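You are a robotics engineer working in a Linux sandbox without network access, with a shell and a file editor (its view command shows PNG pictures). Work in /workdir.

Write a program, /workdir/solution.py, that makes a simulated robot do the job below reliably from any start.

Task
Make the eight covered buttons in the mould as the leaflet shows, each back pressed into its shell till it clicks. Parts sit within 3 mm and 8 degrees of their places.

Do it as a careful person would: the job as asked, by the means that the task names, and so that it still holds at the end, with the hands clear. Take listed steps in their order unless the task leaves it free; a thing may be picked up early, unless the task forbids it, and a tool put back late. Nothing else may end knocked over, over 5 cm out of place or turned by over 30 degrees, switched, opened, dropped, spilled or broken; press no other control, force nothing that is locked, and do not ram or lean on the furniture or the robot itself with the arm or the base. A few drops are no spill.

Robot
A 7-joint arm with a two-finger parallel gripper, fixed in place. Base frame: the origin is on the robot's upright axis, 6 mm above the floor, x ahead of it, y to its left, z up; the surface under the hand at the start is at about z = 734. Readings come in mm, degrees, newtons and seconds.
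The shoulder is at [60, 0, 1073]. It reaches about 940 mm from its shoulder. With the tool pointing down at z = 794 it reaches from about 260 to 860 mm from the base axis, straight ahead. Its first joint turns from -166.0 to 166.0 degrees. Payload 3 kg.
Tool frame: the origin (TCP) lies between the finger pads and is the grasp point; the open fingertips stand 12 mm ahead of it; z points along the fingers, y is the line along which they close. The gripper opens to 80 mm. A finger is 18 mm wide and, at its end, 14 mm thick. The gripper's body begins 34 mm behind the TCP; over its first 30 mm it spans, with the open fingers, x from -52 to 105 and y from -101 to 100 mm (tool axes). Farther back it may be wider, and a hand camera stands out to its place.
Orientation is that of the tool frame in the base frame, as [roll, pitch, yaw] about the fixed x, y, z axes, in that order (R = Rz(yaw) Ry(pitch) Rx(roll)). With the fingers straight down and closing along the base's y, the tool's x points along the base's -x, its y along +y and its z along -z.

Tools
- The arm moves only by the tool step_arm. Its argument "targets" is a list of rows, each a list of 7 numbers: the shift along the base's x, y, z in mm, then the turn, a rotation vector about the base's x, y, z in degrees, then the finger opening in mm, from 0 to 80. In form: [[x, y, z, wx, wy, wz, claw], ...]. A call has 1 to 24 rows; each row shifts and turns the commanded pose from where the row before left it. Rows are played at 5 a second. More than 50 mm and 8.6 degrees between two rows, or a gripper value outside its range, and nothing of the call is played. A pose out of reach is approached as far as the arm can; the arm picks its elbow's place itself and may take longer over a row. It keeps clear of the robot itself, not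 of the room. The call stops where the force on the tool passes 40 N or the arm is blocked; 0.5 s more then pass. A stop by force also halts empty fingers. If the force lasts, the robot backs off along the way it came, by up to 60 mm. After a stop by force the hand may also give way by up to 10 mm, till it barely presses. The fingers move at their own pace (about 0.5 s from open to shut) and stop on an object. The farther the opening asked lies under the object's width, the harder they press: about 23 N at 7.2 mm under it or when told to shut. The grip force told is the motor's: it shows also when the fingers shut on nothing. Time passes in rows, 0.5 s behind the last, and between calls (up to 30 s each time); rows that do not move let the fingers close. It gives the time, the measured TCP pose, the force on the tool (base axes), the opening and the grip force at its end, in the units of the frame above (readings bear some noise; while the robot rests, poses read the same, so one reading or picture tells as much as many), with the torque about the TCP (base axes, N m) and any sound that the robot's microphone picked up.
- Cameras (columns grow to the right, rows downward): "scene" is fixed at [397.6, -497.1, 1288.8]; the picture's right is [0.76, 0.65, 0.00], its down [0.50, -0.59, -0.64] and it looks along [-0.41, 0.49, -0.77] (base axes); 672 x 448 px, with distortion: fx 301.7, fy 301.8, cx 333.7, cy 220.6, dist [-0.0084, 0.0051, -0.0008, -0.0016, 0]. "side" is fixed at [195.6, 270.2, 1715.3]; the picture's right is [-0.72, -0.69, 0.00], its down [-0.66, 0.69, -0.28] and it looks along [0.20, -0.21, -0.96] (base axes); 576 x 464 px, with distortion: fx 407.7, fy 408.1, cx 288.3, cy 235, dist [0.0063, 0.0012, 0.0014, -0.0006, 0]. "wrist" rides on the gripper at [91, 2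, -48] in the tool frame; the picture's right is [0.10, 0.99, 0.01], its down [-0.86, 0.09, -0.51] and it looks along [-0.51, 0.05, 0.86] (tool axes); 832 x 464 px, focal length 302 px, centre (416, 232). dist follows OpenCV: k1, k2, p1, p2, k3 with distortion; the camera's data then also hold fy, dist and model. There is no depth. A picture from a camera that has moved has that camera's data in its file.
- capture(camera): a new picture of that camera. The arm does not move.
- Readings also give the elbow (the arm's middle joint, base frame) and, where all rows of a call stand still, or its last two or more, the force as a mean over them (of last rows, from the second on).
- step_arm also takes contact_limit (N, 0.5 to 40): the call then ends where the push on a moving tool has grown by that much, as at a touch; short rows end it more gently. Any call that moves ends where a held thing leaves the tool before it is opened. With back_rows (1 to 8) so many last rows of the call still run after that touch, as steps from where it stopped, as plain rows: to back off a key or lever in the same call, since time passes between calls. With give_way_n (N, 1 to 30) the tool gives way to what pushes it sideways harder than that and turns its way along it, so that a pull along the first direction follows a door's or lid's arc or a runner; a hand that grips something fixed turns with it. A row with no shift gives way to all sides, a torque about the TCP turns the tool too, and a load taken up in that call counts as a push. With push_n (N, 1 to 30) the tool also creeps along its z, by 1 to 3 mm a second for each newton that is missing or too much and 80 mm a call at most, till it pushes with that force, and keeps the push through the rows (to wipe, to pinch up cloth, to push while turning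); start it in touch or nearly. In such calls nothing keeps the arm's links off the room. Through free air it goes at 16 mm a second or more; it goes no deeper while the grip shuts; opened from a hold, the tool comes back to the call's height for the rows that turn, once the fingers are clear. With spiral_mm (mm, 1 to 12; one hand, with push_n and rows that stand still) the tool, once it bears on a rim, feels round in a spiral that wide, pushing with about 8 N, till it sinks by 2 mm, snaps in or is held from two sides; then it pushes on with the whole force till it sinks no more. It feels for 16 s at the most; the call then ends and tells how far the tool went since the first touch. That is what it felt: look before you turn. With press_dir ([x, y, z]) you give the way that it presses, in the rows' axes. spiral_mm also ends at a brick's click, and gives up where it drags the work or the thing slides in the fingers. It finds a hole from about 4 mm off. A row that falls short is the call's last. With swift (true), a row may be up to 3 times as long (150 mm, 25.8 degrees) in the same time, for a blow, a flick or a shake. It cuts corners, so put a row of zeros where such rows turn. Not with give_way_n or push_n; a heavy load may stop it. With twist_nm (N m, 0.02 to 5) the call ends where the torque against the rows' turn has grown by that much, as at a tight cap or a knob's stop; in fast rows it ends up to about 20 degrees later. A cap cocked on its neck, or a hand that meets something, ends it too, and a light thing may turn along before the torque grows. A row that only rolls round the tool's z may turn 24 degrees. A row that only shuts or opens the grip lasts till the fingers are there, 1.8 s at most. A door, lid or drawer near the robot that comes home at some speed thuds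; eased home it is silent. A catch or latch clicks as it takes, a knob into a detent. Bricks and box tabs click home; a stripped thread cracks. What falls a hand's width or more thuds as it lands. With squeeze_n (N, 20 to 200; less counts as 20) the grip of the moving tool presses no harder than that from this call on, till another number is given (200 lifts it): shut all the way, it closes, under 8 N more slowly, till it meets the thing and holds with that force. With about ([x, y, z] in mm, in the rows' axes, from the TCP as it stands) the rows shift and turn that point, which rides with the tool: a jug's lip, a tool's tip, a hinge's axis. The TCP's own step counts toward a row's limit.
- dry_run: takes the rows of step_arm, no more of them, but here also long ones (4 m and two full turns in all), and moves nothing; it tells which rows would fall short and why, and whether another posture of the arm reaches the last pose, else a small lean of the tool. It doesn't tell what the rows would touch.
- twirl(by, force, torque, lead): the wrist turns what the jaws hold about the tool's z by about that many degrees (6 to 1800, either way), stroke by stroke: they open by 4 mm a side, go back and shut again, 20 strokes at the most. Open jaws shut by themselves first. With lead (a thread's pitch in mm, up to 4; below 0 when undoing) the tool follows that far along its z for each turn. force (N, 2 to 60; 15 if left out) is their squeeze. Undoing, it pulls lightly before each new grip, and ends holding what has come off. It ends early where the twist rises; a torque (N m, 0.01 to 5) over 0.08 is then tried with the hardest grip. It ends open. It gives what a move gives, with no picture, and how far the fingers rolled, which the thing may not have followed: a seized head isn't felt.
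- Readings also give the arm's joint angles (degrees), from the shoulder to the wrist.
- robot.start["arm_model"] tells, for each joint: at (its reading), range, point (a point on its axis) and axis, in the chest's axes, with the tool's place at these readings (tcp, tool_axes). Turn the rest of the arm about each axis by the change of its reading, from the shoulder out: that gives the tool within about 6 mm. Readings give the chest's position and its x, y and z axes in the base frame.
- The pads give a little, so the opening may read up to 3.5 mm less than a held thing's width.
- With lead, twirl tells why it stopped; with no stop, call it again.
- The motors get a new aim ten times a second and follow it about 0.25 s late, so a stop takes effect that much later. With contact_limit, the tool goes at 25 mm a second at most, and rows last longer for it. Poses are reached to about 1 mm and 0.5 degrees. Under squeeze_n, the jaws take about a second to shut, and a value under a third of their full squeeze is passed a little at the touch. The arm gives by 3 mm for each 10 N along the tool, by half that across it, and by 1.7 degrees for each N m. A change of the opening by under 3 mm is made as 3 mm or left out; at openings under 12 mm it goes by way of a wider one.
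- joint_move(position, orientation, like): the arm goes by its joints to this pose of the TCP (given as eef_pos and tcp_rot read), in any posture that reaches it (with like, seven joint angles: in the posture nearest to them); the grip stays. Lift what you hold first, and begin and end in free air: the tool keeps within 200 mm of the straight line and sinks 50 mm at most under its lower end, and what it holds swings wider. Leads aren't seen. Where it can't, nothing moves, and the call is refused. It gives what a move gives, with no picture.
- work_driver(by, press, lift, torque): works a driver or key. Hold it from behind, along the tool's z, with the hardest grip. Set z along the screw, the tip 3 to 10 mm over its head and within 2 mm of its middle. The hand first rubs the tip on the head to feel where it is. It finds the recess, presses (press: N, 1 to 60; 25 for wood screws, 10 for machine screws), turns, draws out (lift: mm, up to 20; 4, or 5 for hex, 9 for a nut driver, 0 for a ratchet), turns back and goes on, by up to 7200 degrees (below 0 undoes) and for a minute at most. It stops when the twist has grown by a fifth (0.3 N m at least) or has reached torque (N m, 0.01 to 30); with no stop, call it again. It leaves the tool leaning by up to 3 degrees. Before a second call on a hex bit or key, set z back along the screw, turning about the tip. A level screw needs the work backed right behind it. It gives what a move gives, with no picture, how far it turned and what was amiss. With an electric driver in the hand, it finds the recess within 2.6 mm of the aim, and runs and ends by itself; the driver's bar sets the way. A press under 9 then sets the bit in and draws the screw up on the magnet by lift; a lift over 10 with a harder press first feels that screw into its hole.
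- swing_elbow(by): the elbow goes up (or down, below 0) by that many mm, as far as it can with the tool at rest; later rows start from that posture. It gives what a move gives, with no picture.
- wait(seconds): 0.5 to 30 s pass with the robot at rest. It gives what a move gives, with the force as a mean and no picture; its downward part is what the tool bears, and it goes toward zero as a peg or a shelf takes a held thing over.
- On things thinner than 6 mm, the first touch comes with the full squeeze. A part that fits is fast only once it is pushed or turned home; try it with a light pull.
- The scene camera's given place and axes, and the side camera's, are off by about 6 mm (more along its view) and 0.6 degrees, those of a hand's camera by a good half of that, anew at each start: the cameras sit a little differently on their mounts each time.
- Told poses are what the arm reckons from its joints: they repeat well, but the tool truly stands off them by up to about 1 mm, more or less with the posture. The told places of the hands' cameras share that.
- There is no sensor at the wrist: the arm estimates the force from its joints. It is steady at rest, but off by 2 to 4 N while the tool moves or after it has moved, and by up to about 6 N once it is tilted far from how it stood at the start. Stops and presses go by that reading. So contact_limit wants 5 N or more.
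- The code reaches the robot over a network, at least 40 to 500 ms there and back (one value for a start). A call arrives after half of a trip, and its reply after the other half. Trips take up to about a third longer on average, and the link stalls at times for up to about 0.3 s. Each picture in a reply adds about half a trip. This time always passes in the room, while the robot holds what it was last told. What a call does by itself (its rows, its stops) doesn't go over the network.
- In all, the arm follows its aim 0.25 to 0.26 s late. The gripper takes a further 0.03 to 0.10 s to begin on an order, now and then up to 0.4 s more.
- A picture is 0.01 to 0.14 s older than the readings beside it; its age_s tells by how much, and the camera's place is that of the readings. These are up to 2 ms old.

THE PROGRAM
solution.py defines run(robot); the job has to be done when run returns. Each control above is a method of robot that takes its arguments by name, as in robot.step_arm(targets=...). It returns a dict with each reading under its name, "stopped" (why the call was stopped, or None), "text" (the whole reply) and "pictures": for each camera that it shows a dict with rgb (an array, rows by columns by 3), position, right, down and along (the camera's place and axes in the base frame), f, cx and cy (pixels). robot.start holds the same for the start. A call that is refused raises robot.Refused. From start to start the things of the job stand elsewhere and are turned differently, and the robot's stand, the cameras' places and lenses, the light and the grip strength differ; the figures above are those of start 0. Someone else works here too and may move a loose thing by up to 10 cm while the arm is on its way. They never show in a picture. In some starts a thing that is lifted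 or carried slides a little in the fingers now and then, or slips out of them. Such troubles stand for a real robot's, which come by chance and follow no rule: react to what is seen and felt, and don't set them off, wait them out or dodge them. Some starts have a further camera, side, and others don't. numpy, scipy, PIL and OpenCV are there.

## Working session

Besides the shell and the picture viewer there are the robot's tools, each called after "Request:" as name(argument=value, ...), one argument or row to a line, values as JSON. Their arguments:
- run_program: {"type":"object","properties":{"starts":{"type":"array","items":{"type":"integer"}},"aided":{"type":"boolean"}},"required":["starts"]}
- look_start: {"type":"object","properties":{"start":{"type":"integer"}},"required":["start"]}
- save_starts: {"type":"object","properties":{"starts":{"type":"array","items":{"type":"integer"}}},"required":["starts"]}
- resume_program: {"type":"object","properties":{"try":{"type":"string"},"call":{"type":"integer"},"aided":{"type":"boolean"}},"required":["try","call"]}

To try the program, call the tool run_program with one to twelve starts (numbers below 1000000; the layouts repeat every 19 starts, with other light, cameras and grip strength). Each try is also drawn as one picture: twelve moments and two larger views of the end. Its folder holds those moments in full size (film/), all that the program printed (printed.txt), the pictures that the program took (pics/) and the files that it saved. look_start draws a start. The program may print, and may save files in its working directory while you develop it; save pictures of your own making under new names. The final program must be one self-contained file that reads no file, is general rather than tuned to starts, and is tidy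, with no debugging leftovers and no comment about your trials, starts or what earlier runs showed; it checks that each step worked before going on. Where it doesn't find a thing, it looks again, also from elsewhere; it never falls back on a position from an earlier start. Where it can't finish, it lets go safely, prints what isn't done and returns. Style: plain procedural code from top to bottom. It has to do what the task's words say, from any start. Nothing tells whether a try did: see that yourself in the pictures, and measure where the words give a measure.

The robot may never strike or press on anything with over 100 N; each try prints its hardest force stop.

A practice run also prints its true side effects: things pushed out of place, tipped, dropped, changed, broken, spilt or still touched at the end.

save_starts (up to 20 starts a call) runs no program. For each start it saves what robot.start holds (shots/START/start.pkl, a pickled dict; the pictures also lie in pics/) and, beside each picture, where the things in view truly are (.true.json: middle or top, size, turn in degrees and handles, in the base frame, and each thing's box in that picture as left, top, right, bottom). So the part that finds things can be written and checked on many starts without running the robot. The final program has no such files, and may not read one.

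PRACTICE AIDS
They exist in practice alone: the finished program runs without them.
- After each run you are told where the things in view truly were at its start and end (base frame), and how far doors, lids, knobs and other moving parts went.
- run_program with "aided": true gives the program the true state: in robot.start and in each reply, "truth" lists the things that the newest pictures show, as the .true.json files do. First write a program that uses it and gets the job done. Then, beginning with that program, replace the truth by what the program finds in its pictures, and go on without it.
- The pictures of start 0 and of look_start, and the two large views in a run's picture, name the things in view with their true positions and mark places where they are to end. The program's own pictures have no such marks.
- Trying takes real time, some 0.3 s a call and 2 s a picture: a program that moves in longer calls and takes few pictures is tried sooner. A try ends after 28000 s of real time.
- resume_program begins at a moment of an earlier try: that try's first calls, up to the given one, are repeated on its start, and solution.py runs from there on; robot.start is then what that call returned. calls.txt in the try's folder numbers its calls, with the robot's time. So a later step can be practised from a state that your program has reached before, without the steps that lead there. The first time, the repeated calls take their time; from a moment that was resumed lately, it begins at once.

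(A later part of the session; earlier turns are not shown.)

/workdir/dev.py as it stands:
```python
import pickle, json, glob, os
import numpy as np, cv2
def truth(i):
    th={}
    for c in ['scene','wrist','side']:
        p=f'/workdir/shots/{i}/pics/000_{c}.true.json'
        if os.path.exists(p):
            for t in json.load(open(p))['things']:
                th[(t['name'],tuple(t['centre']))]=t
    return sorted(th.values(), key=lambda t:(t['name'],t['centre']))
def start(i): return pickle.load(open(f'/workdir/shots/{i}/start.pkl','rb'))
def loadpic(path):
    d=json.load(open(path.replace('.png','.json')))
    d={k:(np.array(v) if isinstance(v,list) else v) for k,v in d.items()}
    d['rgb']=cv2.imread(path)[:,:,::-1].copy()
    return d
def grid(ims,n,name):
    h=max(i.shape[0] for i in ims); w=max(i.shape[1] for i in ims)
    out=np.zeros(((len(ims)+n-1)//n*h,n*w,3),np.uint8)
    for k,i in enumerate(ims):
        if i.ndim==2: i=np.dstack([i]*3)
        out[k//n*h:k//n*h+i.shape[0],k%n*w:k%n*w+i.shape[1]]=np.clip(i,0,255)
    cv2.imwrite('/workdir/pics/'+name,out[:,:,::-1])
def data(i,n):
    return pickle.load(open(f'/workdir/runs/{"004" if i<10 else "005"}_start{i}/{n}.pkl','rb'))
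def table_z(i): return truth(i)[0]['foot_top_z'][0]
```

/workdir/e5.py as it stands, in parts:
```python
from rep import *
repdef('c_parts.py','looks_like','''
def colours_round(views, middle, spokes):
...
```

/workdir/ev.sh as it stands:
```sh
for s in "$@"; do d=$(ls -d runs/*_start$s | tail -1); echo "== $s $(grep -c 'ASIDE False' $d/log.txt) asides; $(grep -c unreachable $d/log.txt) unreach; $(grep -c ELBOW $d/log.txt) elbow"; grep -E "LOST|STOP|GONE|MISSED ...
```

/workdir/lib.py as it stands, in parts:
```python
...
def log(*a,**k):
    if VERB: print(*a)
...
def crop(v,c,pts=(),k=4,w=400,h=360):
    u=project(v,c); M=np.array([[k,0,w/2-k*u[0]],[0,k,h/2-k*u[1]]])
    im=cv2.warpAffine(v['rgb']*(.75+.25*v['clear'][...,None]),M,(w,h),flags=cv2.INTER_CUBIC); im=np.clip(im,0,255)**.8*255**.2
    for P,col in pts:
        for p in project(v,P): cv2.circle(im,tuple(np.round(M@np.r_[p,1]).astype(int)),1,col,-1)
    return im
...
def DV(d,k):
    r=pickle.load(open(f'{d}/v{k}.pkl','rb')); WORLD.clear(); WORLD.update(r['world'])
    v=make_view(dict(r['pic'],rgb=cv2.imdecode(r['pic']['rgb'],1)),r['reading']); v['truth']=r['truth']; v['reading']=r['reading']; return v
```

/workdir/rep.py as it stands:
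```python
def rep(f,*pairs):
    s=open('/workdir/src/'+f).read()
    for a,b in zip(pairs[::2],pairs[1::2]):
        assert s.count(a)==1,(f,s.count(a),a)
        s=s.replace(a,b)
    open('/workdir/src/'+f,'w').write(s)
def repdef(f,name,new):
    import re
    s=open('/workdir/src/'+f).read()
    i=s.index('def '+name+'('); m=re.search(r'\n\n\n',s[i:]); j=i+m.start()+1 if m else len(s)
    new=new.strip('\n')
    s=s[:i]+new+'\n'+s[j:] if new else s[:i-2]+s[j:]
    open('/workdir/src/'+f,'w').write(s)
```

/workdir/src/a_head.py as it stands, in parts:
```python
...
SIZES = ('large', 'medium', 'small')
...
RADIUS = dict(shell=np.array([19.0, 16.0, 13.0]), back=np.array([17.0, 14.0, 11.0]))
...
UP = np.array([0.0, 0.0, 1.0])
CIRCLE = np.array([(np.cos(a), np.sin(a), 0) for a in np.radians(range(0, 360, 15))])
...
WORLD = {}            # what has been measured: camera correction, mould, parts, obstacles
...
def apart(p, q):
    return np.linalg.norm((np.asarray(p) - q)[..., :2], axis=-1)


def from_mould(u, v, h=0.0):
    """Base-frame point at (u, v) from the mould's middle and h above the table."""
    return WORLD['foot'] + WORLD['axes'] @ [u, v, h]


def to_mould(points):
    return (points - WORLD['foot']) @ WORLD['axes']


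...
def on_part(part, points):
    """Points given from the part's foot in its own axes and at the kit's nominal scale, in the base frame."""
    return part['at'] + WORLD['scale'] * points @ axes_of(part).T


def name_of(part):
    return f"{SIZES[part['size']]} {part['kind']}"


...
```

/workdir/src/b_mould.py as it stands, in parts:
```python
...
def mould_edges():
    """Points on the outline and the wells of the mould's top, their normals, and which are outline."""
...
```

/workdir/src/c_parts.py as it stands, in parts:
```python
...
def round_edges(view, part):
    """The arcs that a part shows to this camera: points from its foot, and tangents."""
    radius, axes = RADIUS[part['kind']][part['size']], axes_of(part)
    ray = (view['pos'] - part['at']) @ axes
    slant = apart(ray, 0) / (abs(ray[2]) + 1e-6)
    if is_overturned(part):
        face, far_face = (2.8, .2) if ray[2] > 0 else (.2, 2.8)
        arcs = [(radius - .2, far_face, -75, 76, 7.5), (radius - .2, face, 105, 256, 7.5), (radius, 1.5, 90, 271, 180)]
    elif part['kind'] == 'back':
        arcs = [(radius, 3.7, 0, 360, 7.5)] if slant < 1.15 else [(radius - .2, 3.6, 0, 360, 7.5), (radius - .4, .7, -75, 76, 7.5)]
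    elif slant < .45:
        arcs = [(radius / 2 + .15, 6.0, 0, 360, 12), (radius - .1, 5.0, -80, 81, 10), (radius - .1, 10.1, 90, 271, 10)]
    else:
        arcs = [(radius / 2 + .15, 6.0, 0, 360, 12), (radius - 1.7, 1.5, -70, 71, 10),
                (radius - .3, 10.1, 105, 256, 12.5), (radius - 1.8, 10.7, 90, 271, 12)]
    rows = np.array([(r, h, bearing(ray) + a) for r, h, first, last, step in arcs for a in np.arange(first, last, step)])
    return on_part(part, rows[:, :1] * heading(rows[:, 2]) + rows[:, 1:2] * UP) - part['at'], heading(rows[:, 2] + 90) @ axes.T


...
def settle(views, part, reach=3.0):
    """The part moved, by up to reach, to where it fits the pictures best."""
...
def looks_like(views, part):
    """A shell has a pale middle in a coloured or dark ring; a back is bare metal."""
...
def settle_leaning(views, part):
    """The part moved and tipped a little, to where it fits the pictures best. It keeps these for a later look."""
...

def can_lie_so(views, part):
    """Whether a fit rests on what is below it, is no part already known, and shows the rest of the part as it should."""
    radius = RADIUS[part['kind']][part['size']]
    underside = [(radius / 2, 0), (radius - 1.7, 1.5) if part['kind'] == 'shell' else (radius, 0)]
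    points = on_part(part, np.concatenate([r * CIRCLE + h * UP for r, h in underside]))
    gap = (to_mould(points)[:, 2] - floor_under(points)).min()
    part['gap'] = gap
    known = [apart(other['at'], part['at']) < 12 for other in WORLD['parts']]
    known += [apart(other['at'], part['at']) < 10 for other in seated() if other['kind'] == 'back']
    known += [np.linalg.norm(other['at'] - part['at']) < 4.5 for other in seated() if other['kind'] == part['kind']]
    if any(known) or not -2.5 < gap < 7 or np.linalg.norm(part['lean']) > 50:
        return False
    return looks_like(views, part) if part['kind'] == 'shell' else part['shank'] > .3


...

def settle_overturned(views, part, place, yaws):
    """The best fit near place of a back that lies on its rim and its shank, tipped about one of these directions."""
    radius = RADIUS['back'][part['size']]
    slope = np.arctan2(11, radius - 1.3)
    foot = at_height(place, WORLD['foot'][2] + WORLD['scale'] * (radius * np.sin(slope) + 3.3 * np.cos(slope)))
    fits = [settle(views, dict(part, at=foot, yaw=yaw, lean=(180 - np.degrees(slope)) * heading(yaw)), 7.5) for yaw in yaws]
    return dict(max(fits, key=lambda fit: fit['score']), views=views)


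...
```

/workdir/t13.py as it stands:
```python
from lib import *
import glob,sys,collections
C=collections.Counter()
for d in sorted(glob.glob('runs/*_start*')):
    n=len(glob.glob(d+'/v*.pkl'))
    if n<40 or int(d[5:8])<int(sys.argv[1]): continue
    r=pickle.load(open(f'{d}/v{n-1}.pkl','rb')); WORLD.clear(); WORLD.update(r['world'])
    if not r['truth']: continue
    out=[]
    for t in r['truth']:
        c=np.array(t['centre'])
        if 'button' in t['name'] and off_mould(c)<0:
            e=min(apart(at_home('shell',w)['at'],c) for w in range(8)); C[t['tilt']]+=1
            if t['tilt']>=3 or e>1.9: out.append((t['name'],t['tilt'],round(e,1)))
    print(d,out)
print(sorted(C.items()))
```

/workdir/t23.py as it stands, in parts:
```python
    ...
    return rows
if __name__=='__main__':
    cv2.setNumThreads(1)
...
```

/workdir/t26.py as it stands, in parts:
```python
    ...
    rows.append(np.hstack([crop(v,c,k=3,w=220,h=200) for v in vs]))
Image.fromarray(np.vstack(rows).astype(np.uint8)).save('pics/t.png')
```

Request:
run_program(
  starts=[150,151,152,153,154,155,156,157,158,159,160,161],
  aided=true,
)

```text
start 150: the program ran to its end; ended at 896 s after 447 calls; force stops 0; side effects: none; picture: runs/031_start150/film.png
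truly, at the start (base frame, mm): large button shell middle [271.0, 270.0, 736.0], turned -57.0 degrees; medium button shell middle [564.0, -200.0, 736.0], turned -62.0 degrees; large button shell middle [306.0, 313.0, 736.0], turned -103.0 degrees; small button shell middle [386.0, -187.0, 736.0], turned -103.0 degrees; medium button shell middle [529.0, 342.0, 736.0], turned 104.0 degrees; small button shell middle [366.0, -43.0, 736.0], turned 165.0 degrees; medium button shell middle [590.0, -49.0, 736.0], turned -109.0 degrees; large button shell middle [592.0, 389.0, 736.0], turned -92.0 degrees; large button back middle [509.0, 393.0, 738.0], turned 81.0 degrees; medium button back middle [405.0, 281.0, 738.0], turned -105.0 degrees; large button back middle [336.0, -110.0, 738.0], turned -73.0 degrees; small button back middle [317.0, -206.0, 738.0], turned 97.0 degrees; medium button back middle [563.0, -243.0, 738.0], turned 134.0 degrees; small button back middle [350.0, 282.0, 738.0], turned 45.0 degrees; medium button back middle [381.0, 433.0, 738.0], turned -136.0 degrees; large button back middle [425.0, -102.0, 738.0], turned 65.0 degrees
truly, at the end (base frame, mm): large button shell middle [495.0, 55.0, 749.0], turned 165.0 degrees; medium button shell middle [444.0, 166.0, 749.0], turned 38.0 degrees; large button shell middle [437.0, 2.0, 749.0], turned 115.0 degrees; small button shell middle [442.0, 112.0, 749.0], turned -67.0 degrees; medium button shell middle [497.0, 109.0, 749.0], turned -168.0 degrees; small button shell middle [492.0, 0.0, 749.0], turned 167.0 degrees; medium button shell middle [440.0, 57.0, 749.0], turned -102.0 degrees; large button shell middle [499.0, 165.0, 749.0], turned -29.0 degrees; large button back middle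 [499.0, 165.0, 757.0], turned 88.0 degrees; medium button back middle [444.0, 166.0, 757.0], turned -92.0 degrees; large button back middle [437.0, 2.0, 757.0], turned -92.0 degrees; small button back middle [442.0, 112.0, 757.0], turned -92.0 degrees; medium button back middle [497.0, 109.0, 757.0], turned -93.0 degrees; small button back middle [492.0, 0.0, 757.0], turned 88.0 degrees; medium button back middle [440.0, 57.0, 757.0], turned -92.0 degrees; large button back middle [495.0, 55.0, 757.0], turned 87.0 degrees
All eight buttons are made; each back clicked.

start 151: the program ran to its end; ended at 783 s after 478 calls; force stops 0; side effects: none; picture: runs/031_start151/film.png
truly, at the start (base frame, mm): large button shell middle [420.0, 228.0, 740.0], turned -59.0 degrees; medium button shell middle [697.0, 416.0, 740.0], turned -93.0 degrees; large button shell middle [386.0, 289.0, 740.0], turned -119.0 degrees; small button shell middle [411.0, 359.0, 740.0], turned -126.0 degrees; medium button shell middle [481.0, -90.0, 740.0], turned -108.0 degrees; small button shell middle [604.0, 270.0, 740.0], turned -125.0 degrees; medium button shell middle [351.0, -192.0, 740.0], turned -80.0 degrees; large button shell middle [530.0, 363.0, 740.0], turned -101.0 degrees; large button back middle [460.0, 102.0, 742.0], turned 158.0 degrees; medium button back middle [464.0, -176.0, 742.0], turned -134.0 degrees; large button back middle [597.0, -58.0, 742.0], turned 177.0 degrees; small button back middle [417.0, -134.0, 742.0], turned -135.0 degrees; medium button back middle [579.0, -118.0, 742.0], turned 15.0 degrees; small button back middle [513.0, 316.0, 742.0], turned 144.0 degrees; medium button back middle [556.0, -212.0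, 742.0], turned -96.0 degrees; large button back middle [641.0, 200.0, 742.0], turned -156.0 degrees
truly, at the end (base frame, mm): large button shell middle [529.0, 13.0, 754.0], turned -107.0 degrees; medium button shell middle [526.0, 73.0, 754.0], turned -36.0 degrees; large button shell middle [586.0, 75.0, 754.0], turned -131.0 degrees; small button shell middle [524.0, 132.0, 754.0], turned 122.0 degrees; medium button shell middle [583.0, 134.0, 754.0], turned -134.0 degrees; small button shell middle [589.0, 16.0, 754.0], turned -83.0 degrees; medium button shell middle [521.0, 193.0, 754.0], turned -158.0 degrees; large button shell middle [581.0, 194.0, 754.0], turned -133.0 degrees; large button back middle [529.0, 13.0, 763.0], turned 92.0 degrees; medium button back middle [526.0, 73.0, 763.0], turned -88.0 degrees; large button back middle [586.0, 75.0, 763.0], turned -88.0 degrees; small button back middle [589.0, 16.0, 763.0], turned -88.0 degrees; medium button back middle [521.0, 193.0, 763.0], turned 92.0 degrees; small button back middle [524.0, 132.0, 763.0], turned 92.0 degrees; medium button back middle [583.0, 134.0, 763.0], turned 92.0 degrees; large button back middle [581.0, 194.0, 763.0], turned -88.0 degrees
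All eight buttons are made; each back clicked.

start 152: the program ran to its end; ended at 919 s after 523 calls; force stops 0; side effects: none; picture: runs/031_start152/film.png
truly, at the start (base frame, mm): large button shell middle [343.0, 293.0, 740.0], turned -103.0 degrees; medium button shell middle [456.0, -250.0, 740.0], turned -79.0 degrees; large button shell middle [228.0, -297.0, 740.0], turned -133.0 degrees; small button shell middle [354.0, -274.0, 740.0], turned 131.0 degrees; medium button shell middle [568.0, 74.0, 740.0], turned 76.0 degrees; small button shell middle [536.0, -267.0, 740.0], turned 147.0 degrees; medium button shell middle [377.0, 240.0, 740.0], turned -74.0 degrees; large button shell middle [420.0, 169.0, 740.0], turned 65.0 degrees; large button back middle [538.0, 130.0, 741.0], turned -30.0 degrees; medium button back middle [307.0, 181.0, 741.0], turned 59.0 degrees; large button back middle [309.0, -224.0, 741.0], turned -41.0 degrees; small button back middle [528.0, 220.0, 741.0], turned 168.0 degrees; medium button back middle [444.0, -304.0, 741.0], turned -35.0 degrees; small button back middle [483.0, 134.0, 741.0], turned 12.0 degrees; medium button back middle [310.0, -131.0, 741.0], turned 88.0 degrees; large button back middle [542.0, -175.0, 741.0], turned -162.0 degrees
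truly, at the end (base frame, mm): large button shell middle [482.0, 47.0, 753.0], turned -121.0 degrees; medium button shell middle [478.0, -9.0, 753.0], turned -74.0 degrees; large button shell middle [413.0, -115.0, 753.0], turned 20.0 degrees; small button shell middle [422.0, -4.0, 753.0], turned -176.0 degrees; medium button shell middle [417.0, -60.0, 753.0], turned 106.0 degrees; small button shell middle [468.0, -120.0, 753.0], turned 177.0 degrees; medium button shell middle [426.0, 51.0, 753.0], turned -104.0 degrees; large button shell middle [473.0, -64.0, 753.0], turned 51.0 degrees; large button back middle [473.0, -64.0, 762.0], turned 85.0 degrees; medium button back middle [417.0, -60.0, 762.0], turned 85.0 degrees; large button back middle [413.0, -115.0, 762.0], turned 86.0 degrees; small button back middle [468.0, -120.0, 762.0], turned -94.0 degrees; medium button back middle [478.0, -9.0, 762.0], turned 85.0 degrees; small button back middle [422.0, -4.0, 762.0], turned 86.0 degrees; medium button back middle [426.0, 51.0, 762.0], turned 85.0 degrees; large button back middle [482.0, 47.0, 762.0], turned -95.0 degrees
All eight buttons are made; each back clicked.

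start 153: the program ran to its end; ended at 748 s after 422 calls; force stops 0; side effects: none; picture: runs/031_start153/film.png
truly, at the start (base frame, mm): large button shell middle [225.0, 649.0, 745.0], turned -80.0 degrees; medium button shell middle [322.0, 602.0, 745.0], turned -68.0 degrees; large button shell middle [254.0, 494.0, 745.0], turned -75.0 degrees; small button shell middle [231.0, 709.0, 745.0], turned -65.0 degrees; medium button shell middle [256.0, 592.0, 745.0], turned -73.0 degrees; small button shell middle [82.0, 539.0, 745.0], turned -25.0 degrees; medium button shell middle [187.0, 416.0, 745.0], turned -70.0 degrees; large button shell middle [605.0, 282.0, 745.0], turned 71.0 degrees; large button back middle [441.0, 125.0, 747.0], turned 28.0 degrees; medium button back middle [427.0, 660.0, 747.0], turned -142.0 degrees; large button back middle [201.0, 361.0, 747.0], turned 108.0 degrees; small button back middle [542.0, 268.0, 747.0], turned 88.0 degrees; medium button back middle [401.0, 76.0, 747.0], turned 0.0 degrees; small button back middle [520.0, 167.0, 747.0], turned 3.0 degrees; medium button back middle [506.0, 235.0, 747.0], turned 25.0 degrees; large button back middle [584.0, 350.0, 747.0], turned 151.0 degrees
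truly, at the end (base frame, mm): large button shell middle [413.0, 347.0, 758.0], turned -113.0 degrees; medium button shell middle [313.0, 479.0, 758.0], turned -91.0 degrees; large button shell middle [357.0, 513.0, 758.0], turned -122.0 degrees; small button shell middle [458.0, 380.0, 758.0], turned -103.0 degrees; medium button shell middle [390.0, 468.0, 758.0], turned -101.0 degrees; small button shell middle [347.0, 435.0, 758.0], turned -152.0 degrees; medium button shell middle [380.0, 391.0, 758.0], turned 142.0 degrees; large button shell middle [424.0, 425.0, 758.0], turned 89.0 degrees; large button back middle [413.0, 347.0, 767.0], turned -53.0 degrees; medium button back middle [390.0, 468.0, 767.0], turned -53.0 degrees; large button back middle [357.0, 513.0, 767.0], turned 127.0 degrees; small button back middle [458.0, 380.0, 767.0], turned 128.0 degrees; medium button back middle [380.0, 391.0, 767.0], turned -53.0 degrees; small button back middle [347.0, 435.0, 767.0], turned 127.0 degrees; medium button back middle [313.0, 479.0, 767.0], turned 127.0 degrees; large button back middle [424.0, 425.0, 767.0], turned -52.0 degrees
All eight buttons are made; each back clicked.

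start 154: the program ran to its end; ended at 756 s after 500 calls; force stops 1, the hardest at 40 N; side effects: none; picture: runs/031_start154/film.png
truly, at the start (base frame, mm): large button shell middle [429.0, -124.0, 751.0], turned -122.0 degrees; medium button shell middle [308.0, -538.0, 751.0], turned -100.0 degrees; large button shell middle [538.0, -58.0, 751.0], turned -116.0 degrees; small button shell middle [304.0, -107.0, 751.0], turned -168.0 degrees; medium button shell middle [545.0, -261.0, 751.0], turned -107.0 degrees; small button shell middle [601.0, -67.0, 751.0], turned 44.0 degrees; medium button shell middle [695.0, -104.0, 751.0], turned -161.0 degrees; large button shell middle [586.0, -220.0, 751.0], turned -84.0 degrees; large button back middle [392.0, 16.0, 753.0], turned -107.0 degrees; medium button back middle [420.0, -461.0, 753.0], turned -34.0 degrees; large button back middle [221.0, -341.0, 753.0], turned 54.0 degrees; small button back middle [266.0, -517.0, 753.0], turned -127.0 degrees; medium button back middle [186.0, -386.0, 753.0], turned 56.0 degrees; small button back middle [125.0, -448.0, 753.0], turned -58.0 degrees; medium button back middle [301.0, -165.0, 753.0], turned -161.0 degrees; large button back middle [283.0, -429.0, 753.0], turned -80.0 degrees
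truly, at the end (base frame, mm): large button shell middle [412.0, -333.0, 764.0], turned -145.0 degrees; medium button shell middle [446.0, -290.0, 764.0], turned -84.0 degrees; large button shell middle [336.0, -342.0, 764.0], turned -153.0 degrees; small button shell middle [404.0, -257.0, 764.0], turned 174.0 degrees; medium button shell middle [437.0, -215.0, 764.0], turned -66.0 degrees; small button shell middle [378.0, -376.0, 764.0], turned 10.0 degrees; medium button shell middle [370.0, -299.0, 764.0], turned 125.0 degrees; large button shell middle [479.0, -249.0, 764.0], turned -67.0 degrees; large button back middle [412.0, -333.0, 772.0], turned -128.0 degrees; medium button back middle [446.0, -290.0, 772.0], turned 52.0 degrees; large button back middle [336.0, -342.0, 772.0], turned 52.0 degrees; small button back middle [378.0, -376.0, 772.0], turned -128.0 degrees; medium button back middle [370.0, -299.0, 772.0], turned 52.0 degrees; small button back middle [404.0, -257.0, 772.0], turned 52.0 degrees; medium button back middle [437.0, -215.0, 772.0], turned 52.0 degrees; large button back middle [479.0, -249.0, 772.0], turned 52.0 degrees
All eight buttons are made; each back clicked.

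start 155: the program ran to its end; ended at 767 s after 534 calls; force stops 0; side effects: none; picture: runs/031_start155/film.png
truly, at the start (base frame, mm): large button shell middle [380.0, 677.0, 740.0], turned -16.0 degrees; medium button shell middle [226.0, 557.0, 740.0], turned -51.0 degrees; large button shell middle [597.0, 425.0, 740.0], turned -17.0 degrees; small button shell middle [661.0, 290.0, 740.0], turned -49.0 degrees; medium button shell middle [202.0, 448.0, 740.0], turned 58.0 degrees; small button shell middle [142.0, 549.0, 740.0], turned -84.0 degrees; medium button shell middle [350.0, 380.0, 740.0], turned -16.0 degrees; large button shell middle [581.0, 224.0, 740.0], turned -77.0 degrees; large button back middle [638.0, 336.0, 742.0], turned -61.0 degrees; medium button back middle [254.0, 627.0, 742.0], turned -34.0 degrees; large button back middle [172.0, 508.0, 742.0], turned 125.0 degrees; small button back middle [336.0, 321.0, 742.0], turned -25.0 degrees; medium button back middle [526.0, 206.0, 742.0], turned -51.0 degrees; small button back middle [316.0, 608.0, 742.0], turned -178.0 degrees; medium button back middle [261.0, 733.0, 742.0], turned 34.0 degrees; large button back middle [548.0, 117.0, 742.0], turned -21.0 degrees
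truly, at the end (base frame, mm): large button shell middle [472.0, 430.0, 754.0], turned 39.0 degrees; medium button shell middle [360.0, 485.0, 754.0], turned -84.0 degrees; large button shell middle [405.0, 520.0, 754.0], turned 43.0 degrees; small button shell middle [508.0, 386.0, 754.0], turned -47.0 degrees; medium button shell middle [439.0, 475.0, 754.0], turned -69.0 degrees; small button shell middle [394.0, 441.0, 754.0], turned -147.0 degrees; medium button shell middle [428.0, 397.0, 754.0], turned -18.0 degrees; large button shell middle [463.0, 351.0, 754.0], turned -9.0 degrees; large button back middle [472.0, 430.0, 762.0], turned -54.0 degrees; medium button back middle [360.0, 485.0, 762.0], turned -52.0 degrees; large button back middle [405.0, 520.0, 762.0], turned 128.0 degrees; small button back middle [394.0, 441.0, 762.0], turned -52.0 degrees; medium button back middle [428.0, 397.0, 762.0], turned -53.0 degrees; small button back middle [508.0, 386.0, 762.0], turned 128.0 degrees; medium button back middle [439.0, 475.0, 762.0], turned -52.0 degrees; large button back middle [463.0, 351.0, 762.0], turned 128.0 degrees
All eight buttons are made; each back clicked.

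start 156: the program ran to its end; ended at 671 s after 458 calls; force stops 0; side effects: none; picture: runs/031_start156/film.png
truly, at the start (base frame, mm): large button shell middle [530.0, -247.0, 750.0], turned -103.0 degrees; medium button shell middle [351.0, -30.0, 750.0], turned -93.0 degrees; large button shell middle [471.0, -252.0, 750.0], turned 18.0 degrees; small button shell middle [542.0, 250.0, 750.0], turned -140.0 degrees; medium button shell middle [356.0, 108.0, 750.0], turned -137.0 degrees; small button shell middle [433.0, 173.0, 750.0], turned -114.0 degrees; medium button shell middle [432.0, 334.0, 750.0], turned -101.0 degrees; large button shell middle [648.0, 319.0, 750.0], turned -30.0 degrees; large button back middle [457.0, 244.0, 752.0], turned -116.0 degrees; medium button back middle [380.0, 255.0, 752.0], turned -31.0 degrees; large button back middle [301.0, -152.0, 752.0], turned 128.0 degrees; small button back middle [310.0, 26.0, 752.0], turned 95.0 degrees; medium button back middle [524.0, 210.0, 752.0], turned -164.0 degrees; small button back middle [642.0, 229.0, 752.0], turned 33.0 degrees; medium button back middle [603.0, -16.0, 752.0], turned 86.0 degrees; large button back middle [576.0, -216.0, 752.0], turned 35.0 degrees
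truly, at the end (base frame, mm): large button shell middle [511.0, 0.0, 763.0], turned -95.0 degrees; medium button shell middle [522.0, 55.0, 763.0], turned -87.0 degrees; large button shell middle [446.0, -44.0, 763.0], turned 172.0 degrees; small button shell middle [468.0, 66.0, 763.0], turned -176.0 degrees; medium button shell middle [479.0, 120.0, 763.0], turned 117.0 degrees; small button shell middle [501.0, -55.0, 763.0], turned -175.0 degrees; medium button shell middle [457.0, 10.0, 763.0], turned -147.0 degrees; large button shell middle [533.0, 110.0, 763.0], turned -81.0 degrees; large button back middle [511.0, 0.0, 772.0], turned -101.0 degrees; medium button back middle [457.0, 10.0, 772.0], turned -101.0 degrees; large button back middle [446.0, -44.0, 772.0], turned -101.0 degrees; small button back middle [468.0, 66.0, 772.0], turned 79.0 degrees; medium button back middle [479.0, 120.0, 772.0], turned -101.0 degrees; small button back middle [501.0, -55.0, 772.0], turned 79.0 degrees; medium button back middle [522.0, 55.0, 772.0], turned 79.0 degrees; large button back middle [533.0, 110.0, 772.0], turned 79.0 degrees
All eight buttons are made; each back clicked.

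start 157: the program ran to its end; ended at 873 s after 472 calls; force stops 0; side effects: none; picture: runs/031_start157/film.png
truly, at the start (base frame, mm): large button shell middle [285.0, 488.0, 741.0], turned -43.0 degrees; medium button shell middle [217.0, 540.0, 741.0], turned -27.0 degrees; large button shell middle [283.0, 706.0, 741.0], turned -95.0 degrees; small button shell middle [218.0, 631.0, 741.0], turned -65.0 degrees; medium button shell middle [212.0, 484.0, 741.0], turned -82.0 degrees; small button shell middle [421.0, 579.0, 741.0], turned 161.0 degrees; medium button shell middle [346.0, 615.0, 741.0], turned -27.0 degrees; large button shell middle [358.0, 680.0, 741.0], turned -91.0 degrees; large button back middle [654.0, 188.0, 743.0], turned 98.0 degrees; medium button back middle [570.0, 365.0, 743.0], turned 148.0 degrees; large button back middle [327.0, 285.0, 743.0], turned -99.0 degrees; small button back middle [452.0, 164.0, 743.0], turned -180.0 degrees; medium button back middle [449.0, 107.0, 743.0], turned 97.0 degrees; small button back middle [364.0, 332.0, 743.0], turned 91.0 degrees; medium button back middle [570.0, 178.0, 743.0], turned -126.0 degrees; large button back middle [594.0, 292.0, 743.0], turned -68.0 degrees
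truly, at the end (base frame, mm): large button shell middle [394.0, 495.0, 755.0], turned -84.0 degrees; medium button shell middle [423.0, 447.0, 755.0], turned -66.0 degrees; large button shell middle [433.0, 323.0, 755.0], turned -148.0 degrees; small button shell middle [481.0, 351.0, 755.0], turned -103.0 degrees; medium button shell middle [346.0, 465.0, 755.0], turned 139.0 degrees; small button shell middle [375.0, 418.0, 755.0], turned -152.0 degrees; medium button shell middle [404.0, 370.0, 755.0], turned -55.0 degrees; large button shell middle [452.0, 400.0, 755.0], turned -55.0 degrees; large button back middle [394.0, 495.0, 763.0], turned -59.0 degrees; medium button back middle [423.0, 447.0, 763.0], turned 121.0 degrees; large button back middle [433.0, 323.0, 763.0], turned -59.0 degrees; small button back middle [481.0, 351.0, 763.0], turned -58.0 degrees; medium button back middle [404.0, 370.0, 763.0], turned -58.0 degrees; small button back middle [375.0, 418.0, 763.0], turned 121.0 degrees; medium button back middle [346.0, 465.0, 763.0], turned -59.0 degrees; large button back middle [452.0, 400.0, 763.0], turned -58.0 degrees
All eight buttons are made; each back clicked.

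start 158: the program ran to its end; ended at 723 s after 517 calls; force stops 0; side effects: none; picture: runs/031_start158/film.png
truly, at the start (base frame, mm): large button shell middle [311.0, 191.0, 742.0], turned 40.0 degrees; medium button shell middle [531.0, 269.0, 742.0], turned -57.0 degrees; large button shell middle [625.0, 202.0, 742.0], turned -94.0 degrees; small button shell middle [327.0, -156.0, 742.0], turned -102.0 degrees; medium button shell middle [398.0, 212.0, 742.0], turned -53.0 degrees; small button shell middle [272.0, 333.0, 742.0], turned -92.0 degrees; medium button shell middle [445.0, 304.0, 742.0], turned -108.0 degrees; large button shell middle [496.0, -131.0, 742.0], turned -54.0 degrees; large button back middle [374.0, 305.0, 743.0], turned -165.0 degrees; medium button back middle [411.0, -36.0, 743.0], turned -127.0 degrees; large button back middle [290.0, -82.0, 743.0], turned 103.0 degrees; small button back middle [588.0, 351.0, 743.0], turned 53.0 degrees; medium button back middle [357.0, 166.0, 743.0], turned 116.0 degrees; small button back middle [310.0, -192.0, 743.0], turned 39.0 degrees; medium button back middle [505.0, -217.0, 743.0], turned 174.0 degrees; large button back middle [587.0, -30.0, 743.0], turned 157.0 degrees
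truly, at the end (base frame, mm): large button shell middle [438.0, 24.0, 755.0], turned -91.0 degrees; medium button shell middle [442.0, 79.0, 755.0], turned -87.0 degrees; large button shell middle [508.0, 187.0, 755.0], turned -100.0 degrees; small button shell middle [494.0, 19.0, 755.0], turned -122.0 degrees; medium button shell middle [503.0, 131.0, 755.0], turned -17.0 degrees; small button shell middle [447.0, 135.0, 755.0], turned 177.0 degrees; medium button shell middle [452.0, 192.0, 755.0], turned -147.0 degrees; large button shell middle [499.0, 76.0, 755.0], turned -33.0 degrees; large button back middle [508.0, 187.0, 764.0], turned 85.0 degrees; medium button back middle [442.0, 79.0, 764.0], turned -95.0 degrees; large button back middle [438.0, 24.0, 764.0], turned -94.0 degrees; small button back middle [494.0, 19.0, 764.0], turned 86.0 degrees; medium button back middle [503.0, 131.0, 764.0], turned 86.0 degrees; small button back middle [447.0, 135.0, 764.0], turned 86.0 degrees; medium button back middle [452.0, 192.0, 764.0], turned -95.0 degrees; large button back middle [499.0, 76.0, 764.0], turned -95.0 degrees
All eight buttons are made; each back clicked.

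start 159: the program ran to its end; ended at 682 s after 486 calls; force stops 0; side effects: none; picture: runs/031_start159/film.png
truly, at the start (base frame, mm): large button shell middle [562.0, 303.0, 749.0], turned -96.0 degrees; medium button shell middle [357.0, 216.0, 749.0], turned -62.0 degrees; large button shell middle [329.0, 4.0, 749.0], turned -102.0 degrees; small button shell middle [575.0, 244.0, 749.0], turned -106.0 degrees; medium button shell middle [412.0, 268.0, 749.0], turned -76.0 degrees; small button shell middle [392.0, -243.0, 749.0], turned 170.0 degrees; medium button shell middle [534.0, -130.0, 749.0], turned -66.0 degrees; large button shell middle [533.0, -182.0, 749.0], turned -81.0 degrees; large button back middle [622.0, 200.0, 751.0], turned -99.0 degrees; medium button back middle [388.0, 15.0, 751.0], turned 154.0 degrees; large button back middle [355.0, 340.0, 751.0], turned 24.0 degrees; small button back middle [279.0, -111.0, 751.0], turned -179.0 degrees; medium button back middle [370.0, -75.0, 751.0], turned 164.0 degrees; small button back middle [607.0, -112.0, 751.0], turned 133.0 degrees; medium button back middle [575.0, 381.0, 751.0], turned -167.0 degrees; large button back middle [461.0, 223.0, 751.0], turned 33.0 degrees
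truly, at the end (base frame, mm): large button shell middle [531.0, 147.0, 763.0], turned -124.0 degrees; medium button shell middle [528.0, 88.0, 763.0], turned 177.0 degrees; large button shell middle [526.0, 29.0, 763.0], turned -125.0 degrees; small button shell middle [522.0, -29.0, 764.0], turned -87.0 degrees; medium button shell middle [473.0, 149.0, 763.0], turned -114.0 degrees; small button shell middle [469.0, 90.0, 763.0], turned -114.0 degrees; medium button shell middle [467.0, 31.0, 764.0], turned -47.0 degrees; large button shell middle [464.0, -27.0, 763.0], turned -99.0 degrees; large button back middle [531.0, 147.0, 772.0], turned -93.0 degrees; medium button back middle [473.0, 149.0, 772.0], turned 87.0 degrees; large button back middle [526.0, 29.0, 772.0], turned -93.0 degrees; small button back middle [469.0, 90.0, 772.0], turned 87.0 degrees; medium button back middle [467.0, 31.0, 773.0], turned 87.0 degrees; small button back middle [522.0, -29.0, 773.0], turned 87.0 degrees; medium button back middle [528.0, 88.0, 772.0], turned -93.0 degrees; large button back middle [464.0, -27.0, 772.0], turned 88.0 degrees
All eight buttons are made; each back clicked.

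start 160: the program ran to its end; ended at 808 s after 460 calls; force stops 0; side effects: none; picture: runs/031_start160/film.png
truly, at the start (base frame, mm): large button shell middle [448.0, 309.0, 749.0], turned -66.0 degrees; medium button shell middle [518.0, 265.0, 749.0], turned -104.0 degrees; large button shell middle [372.0, 322.0, 749.0], turned -107.0 degrees; small button shell middle [289.0, 226.0, 749.0], turned -102.0 degrees; medium button shell middle [503.0, 314.0, 749.0], turned -130.0 degrees; small button shell middle [330.0, 217.0, 749.0], turned 121.0 degrees; medium button shell middle [281.0, 325.0, 749.0], turned -85.0 degrees; large button shell middle [573.0, 321.0, 749.0], turned 7.0 degrees; large button back middle [359.0, -17.0, 751.0], turned 3.0 degrees; medium button back middle [301.0, -114.0, 751.0], turned -61.0 degrees; large button back middle [245.0, 363.0, 751.0], turned -172.0 degrees; small button back middle [263.0, -24.0, 751.0], turned 158.0 degrees; medium button back middle [552.0, -32.0, 751.0], turned 21.0 degrees; small button back middle [471.0, -57.0, 751.0], turned 16.0 degrees; medium button back middle [516.0, -204.0, 751.0], turned -140.0 degrees; large button back middle [345.0, -156.0, 751.0], turned -8.0 degrees
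truly, at the end (base frame, mm): large button shell middle [454.0, 207.0, 762.0], turned -71.0 degrees; medium button shell middle [411.0, 94.0, 762.0], turned -28.0 degrees; large button shell middle [465.0, 99.0, 762.0], turned -141.0 degrees; small button shell middle [406.0, 148.0, 762.0], turned 144.0 degrees; medium button shell middle [400.0, 203.0, 762.0], turned -104.0 degrees; small button shell middle [470.0, 45.0, 762.0], turned 105.0 degrees; medium button shell middle [460.0, 153.0, 762.0], turned 162.0 degrees; large button shell middle [416.0, 40.0, 762.0], turned 58.0 degrees; large button back middle [416.0, 40.0, 771.0], turned 95.0 degrees; medium button back middle [411.0, 94.0, 771.0], turned 96.0 degrees; large button back middle [454.0, 207.0, 771.0], turned 96.0 degrees; small button back middle [406.0, 148.0, 771.0], turned -84.0 degrees; medium button back middle [400.0, 203.0, 771.0], turned 96.0 degrees; small button back middle [470.0, 45.0, 771.0], turned 96.0 degrees; medium button back middle [460.0, 153.0, 771.0], turned 96.0 degrees; large button back middle [465.0, 99.0, 771.0], turned 95.0 degrees
All eight buttons are made; each back clicked.

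start 161: the program ran to its end; ended at 585 s after 404 calls; force stops 0; side effects: none; picture: runs/031_start161/film.png
truly, at the start (base frame, mm): large button shell middle [689.0, -180.0, 750.0], turned -95.0 degrees; medium button shell middle [597.0, 164.0, 750.0], turned -37.0 degrees; large button shell middle [490.0, 103.0, 750.0], turned -69.0 degrees; small button shell middle [801.0, 128.0, 750.0], turned -85.0 degrees; medium button shell middle [447.0, 280.0, 750.0], turned -113.0 degrees; small button shell middle [451.0, -31.0, 750.0], turned 175.0 degrees; medium button shell middle [662.0, 324.0, 750.0], turned -56.0 degrees; large button shell middle [740.0, -57.0, 750.0], turned -89.0 degrees; large button back middle [550.0, -3.0, 751.0], turned 37.0 degrees; medium button back middle [761.0, -152.0, 751.0], turned 7.0 degrees; large button back middle [498.0, 266.0, 751.0], turned -24.0 degrees; small button back middle [618.0, -234.0, 751.0], turned -22.0 degrees; medium button back middle [461.0, -146.0, 751.0], turned -137.0 degrees; small button back middle [444.0, 46.0, 751.0], turned 157.0 degrees; medium button back middle [756.0, 248.0, 751.0], turned 148.0 degrees; large button back middle [515.0, -75.0, 751.0], turned -61.0 degrees
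truly, at the end (base frame, mm): large button shell middle [609.0, -82.0, 764.0], turned -76.0 degrees; medium button shell middle [660.0, 36.0, 764.0], turned -69.0 degrees; large button shell middle [658.0, 94.0, 764.0], turned 173.0 degrees; small button shell middle [667.0, -79.0, 764.0], turned -32.0 degrees; medium button shell middle [606.0, -25.0, 764.0], turned 126.0 degrees; small button shell middle [602.0, 32.0, 764.0], turned 44.0 degrees; medium button shell middle [599.0, 90.0, 764.0], turned -84.0 degrees; large button shell middle [664.0, -21.0, 764.0], turned -72.0 degrees; large button back middle [658.0, 94.0, 772.0], turned 93.0 degrees; medium button back middle [599.0, 90.0, 772.0], turned 93.0 degrees; large button back middle [664.0, -21.0, 772.0], turned -86.0 degrees; small button back middle [667.0, -79.0, 772.0], turned 93.0 degrees; medium button back middle [606.0, -25.0, 772.0], turned 93.0 degrees; small button back middle [602.0, 32.0, 772.0], turned 93.0 degrees; medium button back middle [660.0, 36.0, 772.0], turned -87.0 degrees; large button back middle [609.0, -82.0, 772.0], turned -87.0 degrees
All eight buttons are made; each back clicked.
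```

```bash
cd /workdir && N=10 sh ev.sh $(seq 150 161) | cut -c1-140; python3 t13.py 31 | grep -v '\[\]'
```

```text
== 150 2 asides; 0 unreach; 1 elbow
251 GONE
251 SEARCH medium shell
== 151 3 asides; 0 unreach; 0 elbow
75 LOST large shell
76 MISSED
77 SEARCH large shell
== 152 5 asides; 0 unreach; 0 elbow
160    move [ 412.7 -115.4  802.8   40.3    0. ] 25.6 e [-0.  -0.2  0.1] [-2.4, 1.1, 0.6] 25.4 {'stopped in row 13': 'the held thing left th
160 ASIDE True 25.4
162 LOST large shell
162 LOST large shell
162 SEARCH large shell
232    move [ 412.9 -115.3  767.    40.4   -0.1] 25.6 e [0.7 0.5 5.6] [-6.3, 1.2, 15.9] 32.0 {'stopped in row 10': "the force on the tool ch
== 153 2 asides; 0 unreach; 0 elbow
== 154 4 asides; 3 unreach; 1 elbow
494    move [ 301.  -165.   765.7  -39.9   31.9] 0.0 e [-0.2 -0.2  0.4] [-5.9, -0.4, -1.0] 2.6  STOP stopped in row 1: the force on the tool
676 GONE
676 SEARCH small back
== 155 5 asides; 0 unreach; 0 elbow
128 SEARCH large shell
725 SQUARE UP
== 156 4 asides; 0 unreach; 0 elbow
== 157 3 asides; 0 unreach; 0 elbow
92 LOST large shell
93 MISSED
94 SEARCH large shell
== 158 3 asides; 0 unreach; 0 elbow
65 GONE
65 SEARCH large shell
111 ASIDE True 32.2
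645 ASIDE True 2.9
670 ASIDE True 2.9
== 159 4 asides; 0 unreach; 1 elbow
288    move [463.9 -27.1 811.7  87.    0. ] 0.0 e [-81.2 273.1  -0.4] [-0.6, -0.5, -0.4] 0.0 {'stopped in row 5': 'the held thing left the t
288 ASIDE True 0.0
289 LOST large back
289 LOST large back
289 SEARCH large back
== 160 4 asides; 0 unreach; 1 elbow
== 161 1 asides; 0 unreach; 0 elbow
runs/031_start161 [('small button shell', 0, np.float64(2.0)), ('medium button shell', 0, np.float64(1.9)), ('medium button back', 0, np.float64(1.9)), ('small button back', 0, np.float64(2.0))]
[(0, 188), (1, 2), (2, 2)]
```

```bash
cd /workdir && for s in 142 161 123; do grep -h calibration runs/*_start$s/log.txt | tail -3 | cut -c1-150; grep -h touch runs/*_start$s/log.txt | tail -1; done; grep -B6 -A3 "^232    move" runs/031_start152/log.txt | cut -c1-170;  grep -E "square|SQUARE|in hand .* back" runs/031_start155/log.txt | cut -c1-150; grep "square" runs/031_start161/log.txt
```

```text
22 calibration [  0.81  -2.54  -1.6   -0.29  -0.11   0.13 632.55   7.37 765.58   3.27   1.     0.08   0.01   0.01] 1748 0.12
37 calibration [  0.02  -2.64  -1.1   -0.25  -0.19   0.13 632.42   6.04 764.8    3.26   1.    -0.06   0.04   0.09] 2935 0.15
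53 calibration [  0.01  -3.04  -0.5   -0.28  -0.19   0.13 632.4    6.04 764.1    3.26   1.    -0.06   0.02   0.11] 2936 0.15
53 touch {'z': 776.1, 'firm': True, 'clicked': False} -0.698668813592576
20 calibration [  2.6    3.19   3.2   -0.21  -0.49  -0.23 632.83  10.27 765.52   3.25   1.    -0.05  -0.03   0.09] 1672 0.15
33 calibration [ -0.84   2.84   3.99  -0.14  -0.51  -0.23 632.8    6.73 763.88   3.26   1.     0.02  -0.05   0.27] 2839 0.2
50 calibration [ -0.83   3.07   3.64  -0.12  -0.51  -0.23 632.81   6.73 764.3    3.27   1.     0.02  -0.04   0.25] 2841 0.2
50 touch {'z': 776.3, 'firm': True, 'clicked': False} 0.4189098783700729
18 calibration [ -0.09   1.15  -1.51  -0.17   0.05  -0.17 631.81   6.07 763.89   3.2    1.    -0.02  -0.1   -0.06] 1719 0.13
34 calibration [ -0.38   2.78  -1.44  -0.18   0.03  -0.17 633.35   5.6  764.27   3.18   1.    -0.05  -0.11   0.05] 2853 0.14
48 calibration [ -0.37   3.06  -1.78  -0.16   0.03  -0.17 633.36   5.6  764.7    3.17   1.    -0.05  -0.11   0.04] 2854 0.14
48 touch {'z': 776.7, 'push': 8.5, 'clicked': False} 0.43214885011900606
222    move [420.6 168.9 751.2  64.9   0.1] 25.6 e [0.2 0.1 0.3] [-1.2, 0.1, 1.0] 32.2  
223    move [420.6 168.9 802.8  64.9   0.1] 25.6 e [-0.3  0.1 -0.2] [0.5, 1.6, -1.3] 32.0  
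227    move [ 412.7 -115.4  802.8   40.3    0. ] 25.6 e [-0.3 -0.5  0.3] [0.3, 1.1, -0.6] 32.0  
227    picture 25
227 in hand large shell [-0.5  1.   0. ] 0.54 0.54 hang [ 0.21  0.   16.74]
230    move [ 412.9 -115.3  782.    40.4   -0.1] 25.6 e [ 0.5  0.2 -0.4] [-2.1, 2.1, 1.4] 32.0  
232    move [ 412.9 -115.3  767.    40.4   -0.1] 25.6 e [0.7 0.5 5.6] [-6.3, 1.2, 15.9] 32.0 {'stopped in row 10': "the force on the tool changed by as much as was asked;
234    move [ 413.6 -114.8  802.8   40.4   -0.1] 25.6 e [-0.5  0.   0. ] [-0.1, 0.3, -1.7] 32.0  
236    move [ 393.7 -200.4  802.8   29.     0.1] 25.6 e [-0.4 -0.7 -0.1] [0.3, 0.5, 0.6] 32.0  
239    move [ 393.6 -200.6  759.5   28.9   -0. ] 25.6 e [-0.2 -0.  -0.3] [-2.3, -0.8, 0.8] 32.0  
337 in hand large back [0.25 0.5  0.  ] 0.65 0.65 hang [ 0.41 -0.   18.28]
396 in hand large back [-0.5  0.   0. ] 0.64 0.64 hang [-0.26  0.   17.69]
455 in hand large back [-0.5  0.   0. ] 0.64 0.64 hang [ 0.26 -0.   18.09]
488 in hand medium back [-2.  0.  0.] 0.63 0.62 hang [ 0.25  0.   18.49]
520 in hand medium back [0.25 0.   0.  ] 0.61 0.61 hang [-0.06 -0.   18.49]
602 in hand medium back [0.25 0.5  0.  ] 0.65 0.65 hang [ 0.62  0.   17.58]
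660 in hand small back [-0.5  0.   0. ] 0.67 0.67 hang [-0.03 -0.   17.89]
692 in hand small back [0. 0. 0.] 0.65 0.65 hang [-0.14  0.   17.58]
725 square large back [ 0.29 -0.6   0.  ] 0.72 4
725 square medium back [0.01 0.75 0.  ] 0.74 2
725 square small back [0.27 0.36 0.  ] 0.7 0
725 square medium back [ 0.03 -0.21  0.  ] 0.75 0
725 square small back [ 0.33 -0.06  0.  ] 0.6 2
725 square large back [ 0.16 -2.01  0.  ] 0.72 -2
725 square medium back [-0.12  0.09  0.  ] 0.74 2
725 square large back [-0.15  0.3   0.  ] 0.72 2
725 SQUARE UP
582 square large back [0.04 0.75 0.  ] 0.8 -1
582 square medium back [0.62 0.27 0.  ] 0.82 -1
582 square small back [-0.03 -0.45  0.  ] 0.76 1
582 square medium back [ 0.12 -0.61  0.  ] 0.79 1
582 square small back [-0.11  0.76  0.  ] 0.68 1
582 square large back [0.62 0.27 0.  ] 0.82 -1
582 square medium back [-0.03 -0.45  0.  ] 0.8 1
582 square large back [ 0.45 -0.03  0.  ] 0.74 1
```

```bash
cd /workdir && cp -r src src_bak3 && python3 - <<'E'
from rep import *
rep('c_parts.py','''    elif slant < .45:''','''    elif ray[2] < 0 or slant > 2.2:
        arcs = [(radius - 1.7, 1.3, -80, 81, 8), (radius - .8, 10.7, -90, 91 if ray[2] < 0 else 270, 8)]
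    elif slant < .45:''',
'''def can_lie_so(views, part):''','''def underside(part):
    radius = RADIUS[part['kind']][part['size']]
    rings = [(radius / 2, 0), (radius - 1.7, 1.5), (radius, 5)] if part['kind'] == 'shell' else [(radius / 2, 0), (radius, 0)]
    return on_part(part, np.concatenate([r * CIRCLE + h * UP for r, h in rings]))


def can_lie_so(views, part):''',
'''    radius = RADIUS[part['kind']][part['size']]
    underside = [(radius / 2, 0), (radius - 1.7, 1.5) if part['kind'] == 'shell' else (radius, 0)]
    points = on_part(part, np.concatenate([r * CIRCLE + h * UP for r, h in underside]))
''','''    points = underside(part)
''',
'''def settle_overturned(''','''def find_propped(views, part, centre):
    """Parts like this one that stand on edge near centre and lean against the mould."""
    points, normals, outer = mould_edges()
    fits = []
    for point, normal in zip(points[outer][::6], normals[outer][::6]):
        place = from_mould(*WORLD['scale'] * (point + 4 * normal))
        for slope in range(50, 86, 7) if apart(place, centre) < 100 else ():
            fit = dict(part, at=place, lean=slope * np.cross(UP, WORLD['axes'] @ normal))
            fits.append(settle(views, dict(fit, at=place - to_mould(underside(fit))[:, 2].min() * UP), 9.0))
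    fits = [settle_leaning(views, fit) for fit in sorted(fits, key=lambda fit: -fit['score'])[:3]]
    return fits


def settle_overturned(''')
E
cat > t27.py <<'E'
from lib import *
import time,glob,re
from multiprocessing import Pool
def one(c):
    d,k,kind,size,c=c
    views=[DV(d,k+j) for j in range(7,11)]; part=dict(kind=kind,size=size); t0=time.time()
    T={tuple(t['centre']):t for v in views for t in v['truth'] if 'button' in t['name']}
    cc=from_mould(*c) if c else WORLD['lost'].get(name_of(part),[from_mould(0,-58)])[0]
    fits=find_propped(views,part,cc); out=f'{d[5:]} {k} {name_of(part)} {time.time()-t0:.0f}s'
    if not fits: return out,None
    f=max(fits,key=lambda f:f['score']); m=on_part(f,5.5*UP); n=min(T,key=lambda c:np.linalg.norm(c-m)); can_lie_so(views,f); like=looks_like(views,f)
    out+=f" {f['score']:.2f} sh {f['shank']:.2f} lean {np.linalg.norm(f['lean']):.0f} gap {f['gap']:.1f} {like} {f.get('dbg')} | {T[n]['name']} {T[n]['tilt']} e {np.linalg.norm(n-m):.1f}"
    return out,np.hstack([crop(v,m,[(f['at']+round_edges(v,f)[0],(255,0,0))],k=3,w=200,h=170) for v in views])
if __name__=='__main__':
    np.set_printoptions(legacy='1.25'); cv2.setNumThreads(1); ims=[]
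    C=[('runs/030_start146',37,'shell',0,(40,100)),('runs/030_start146',55,'shell',0,(40,100)),('runs/030_start149',59,'shell',2,(-30,-100))]
    for d in sorted(glob.glob('runs/030_start*')):
        k=0;last=None
        for l in open(d+'/log.txt'):
            if ' picture ' in l: k=int(l.split()[-1])
            elif 'SEARCH' in l: last=(d,k,l.split()[-1],SIZES.index(l.split()[-2]),None)
            elif 'STRAY' in l and last: C.append(last); last=None
    with Pool(2) as p:
        for o,im in p.imap(one,C): print(o,flush=True); ims.append(im)
    from PIL import Image
    Image.fromarray(np.vstack(ims[:3]).astype(np.uint8)).save('pics/t.png')
E
python3 t27.py
```

```text
030_start146 37 large shell 4s 0.70 sh 0.00 lean 59 gap -0.7 True [3.07 0.35 0.11 0.97] | large button shell 58 e 0.5multiprocessing.pool.RemoteTraceback: 
"""
Traceback (most recent call last):
  File "/workdir/t27.py", line 9, in one
    fits=find_propped(views,part,cc); out=f'{d[5:]} {k} {name_of(part)} {time.time()-t0:.0f}s'
  File "/workdir/src/c_parts.py", line 262, in find_propped
    fits = [settle_leaning(views, fit) for fit in sorted(fits, key=lambda fit: -fit['score'])[:3]]
            ~~~~~~~~~~~~~~^^^^^^^^^^^^
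  File "/workdir/src/c_parts.py", line 219, in settle_leaning
    score = match(views, fit, places)
  File "/workdir/src/c_parts.py", line 62, in match
    face, along, shown = shank_edges(view, part, np.array([part['yaw']]))[0]
                                                           ~~~~^^^^^^^
KeyError: 'yaw'
"""

The above exception was the direct cause of the following exception:

Traceback (most recent call last):
  File "/workdir/t27.py", line 24, in <module>
    for o,im in p.imap(one,C): print(o,flush=True); ims.append(im)
                ~~~~~~^^^^^^^
KeyError: 'yaw'
```

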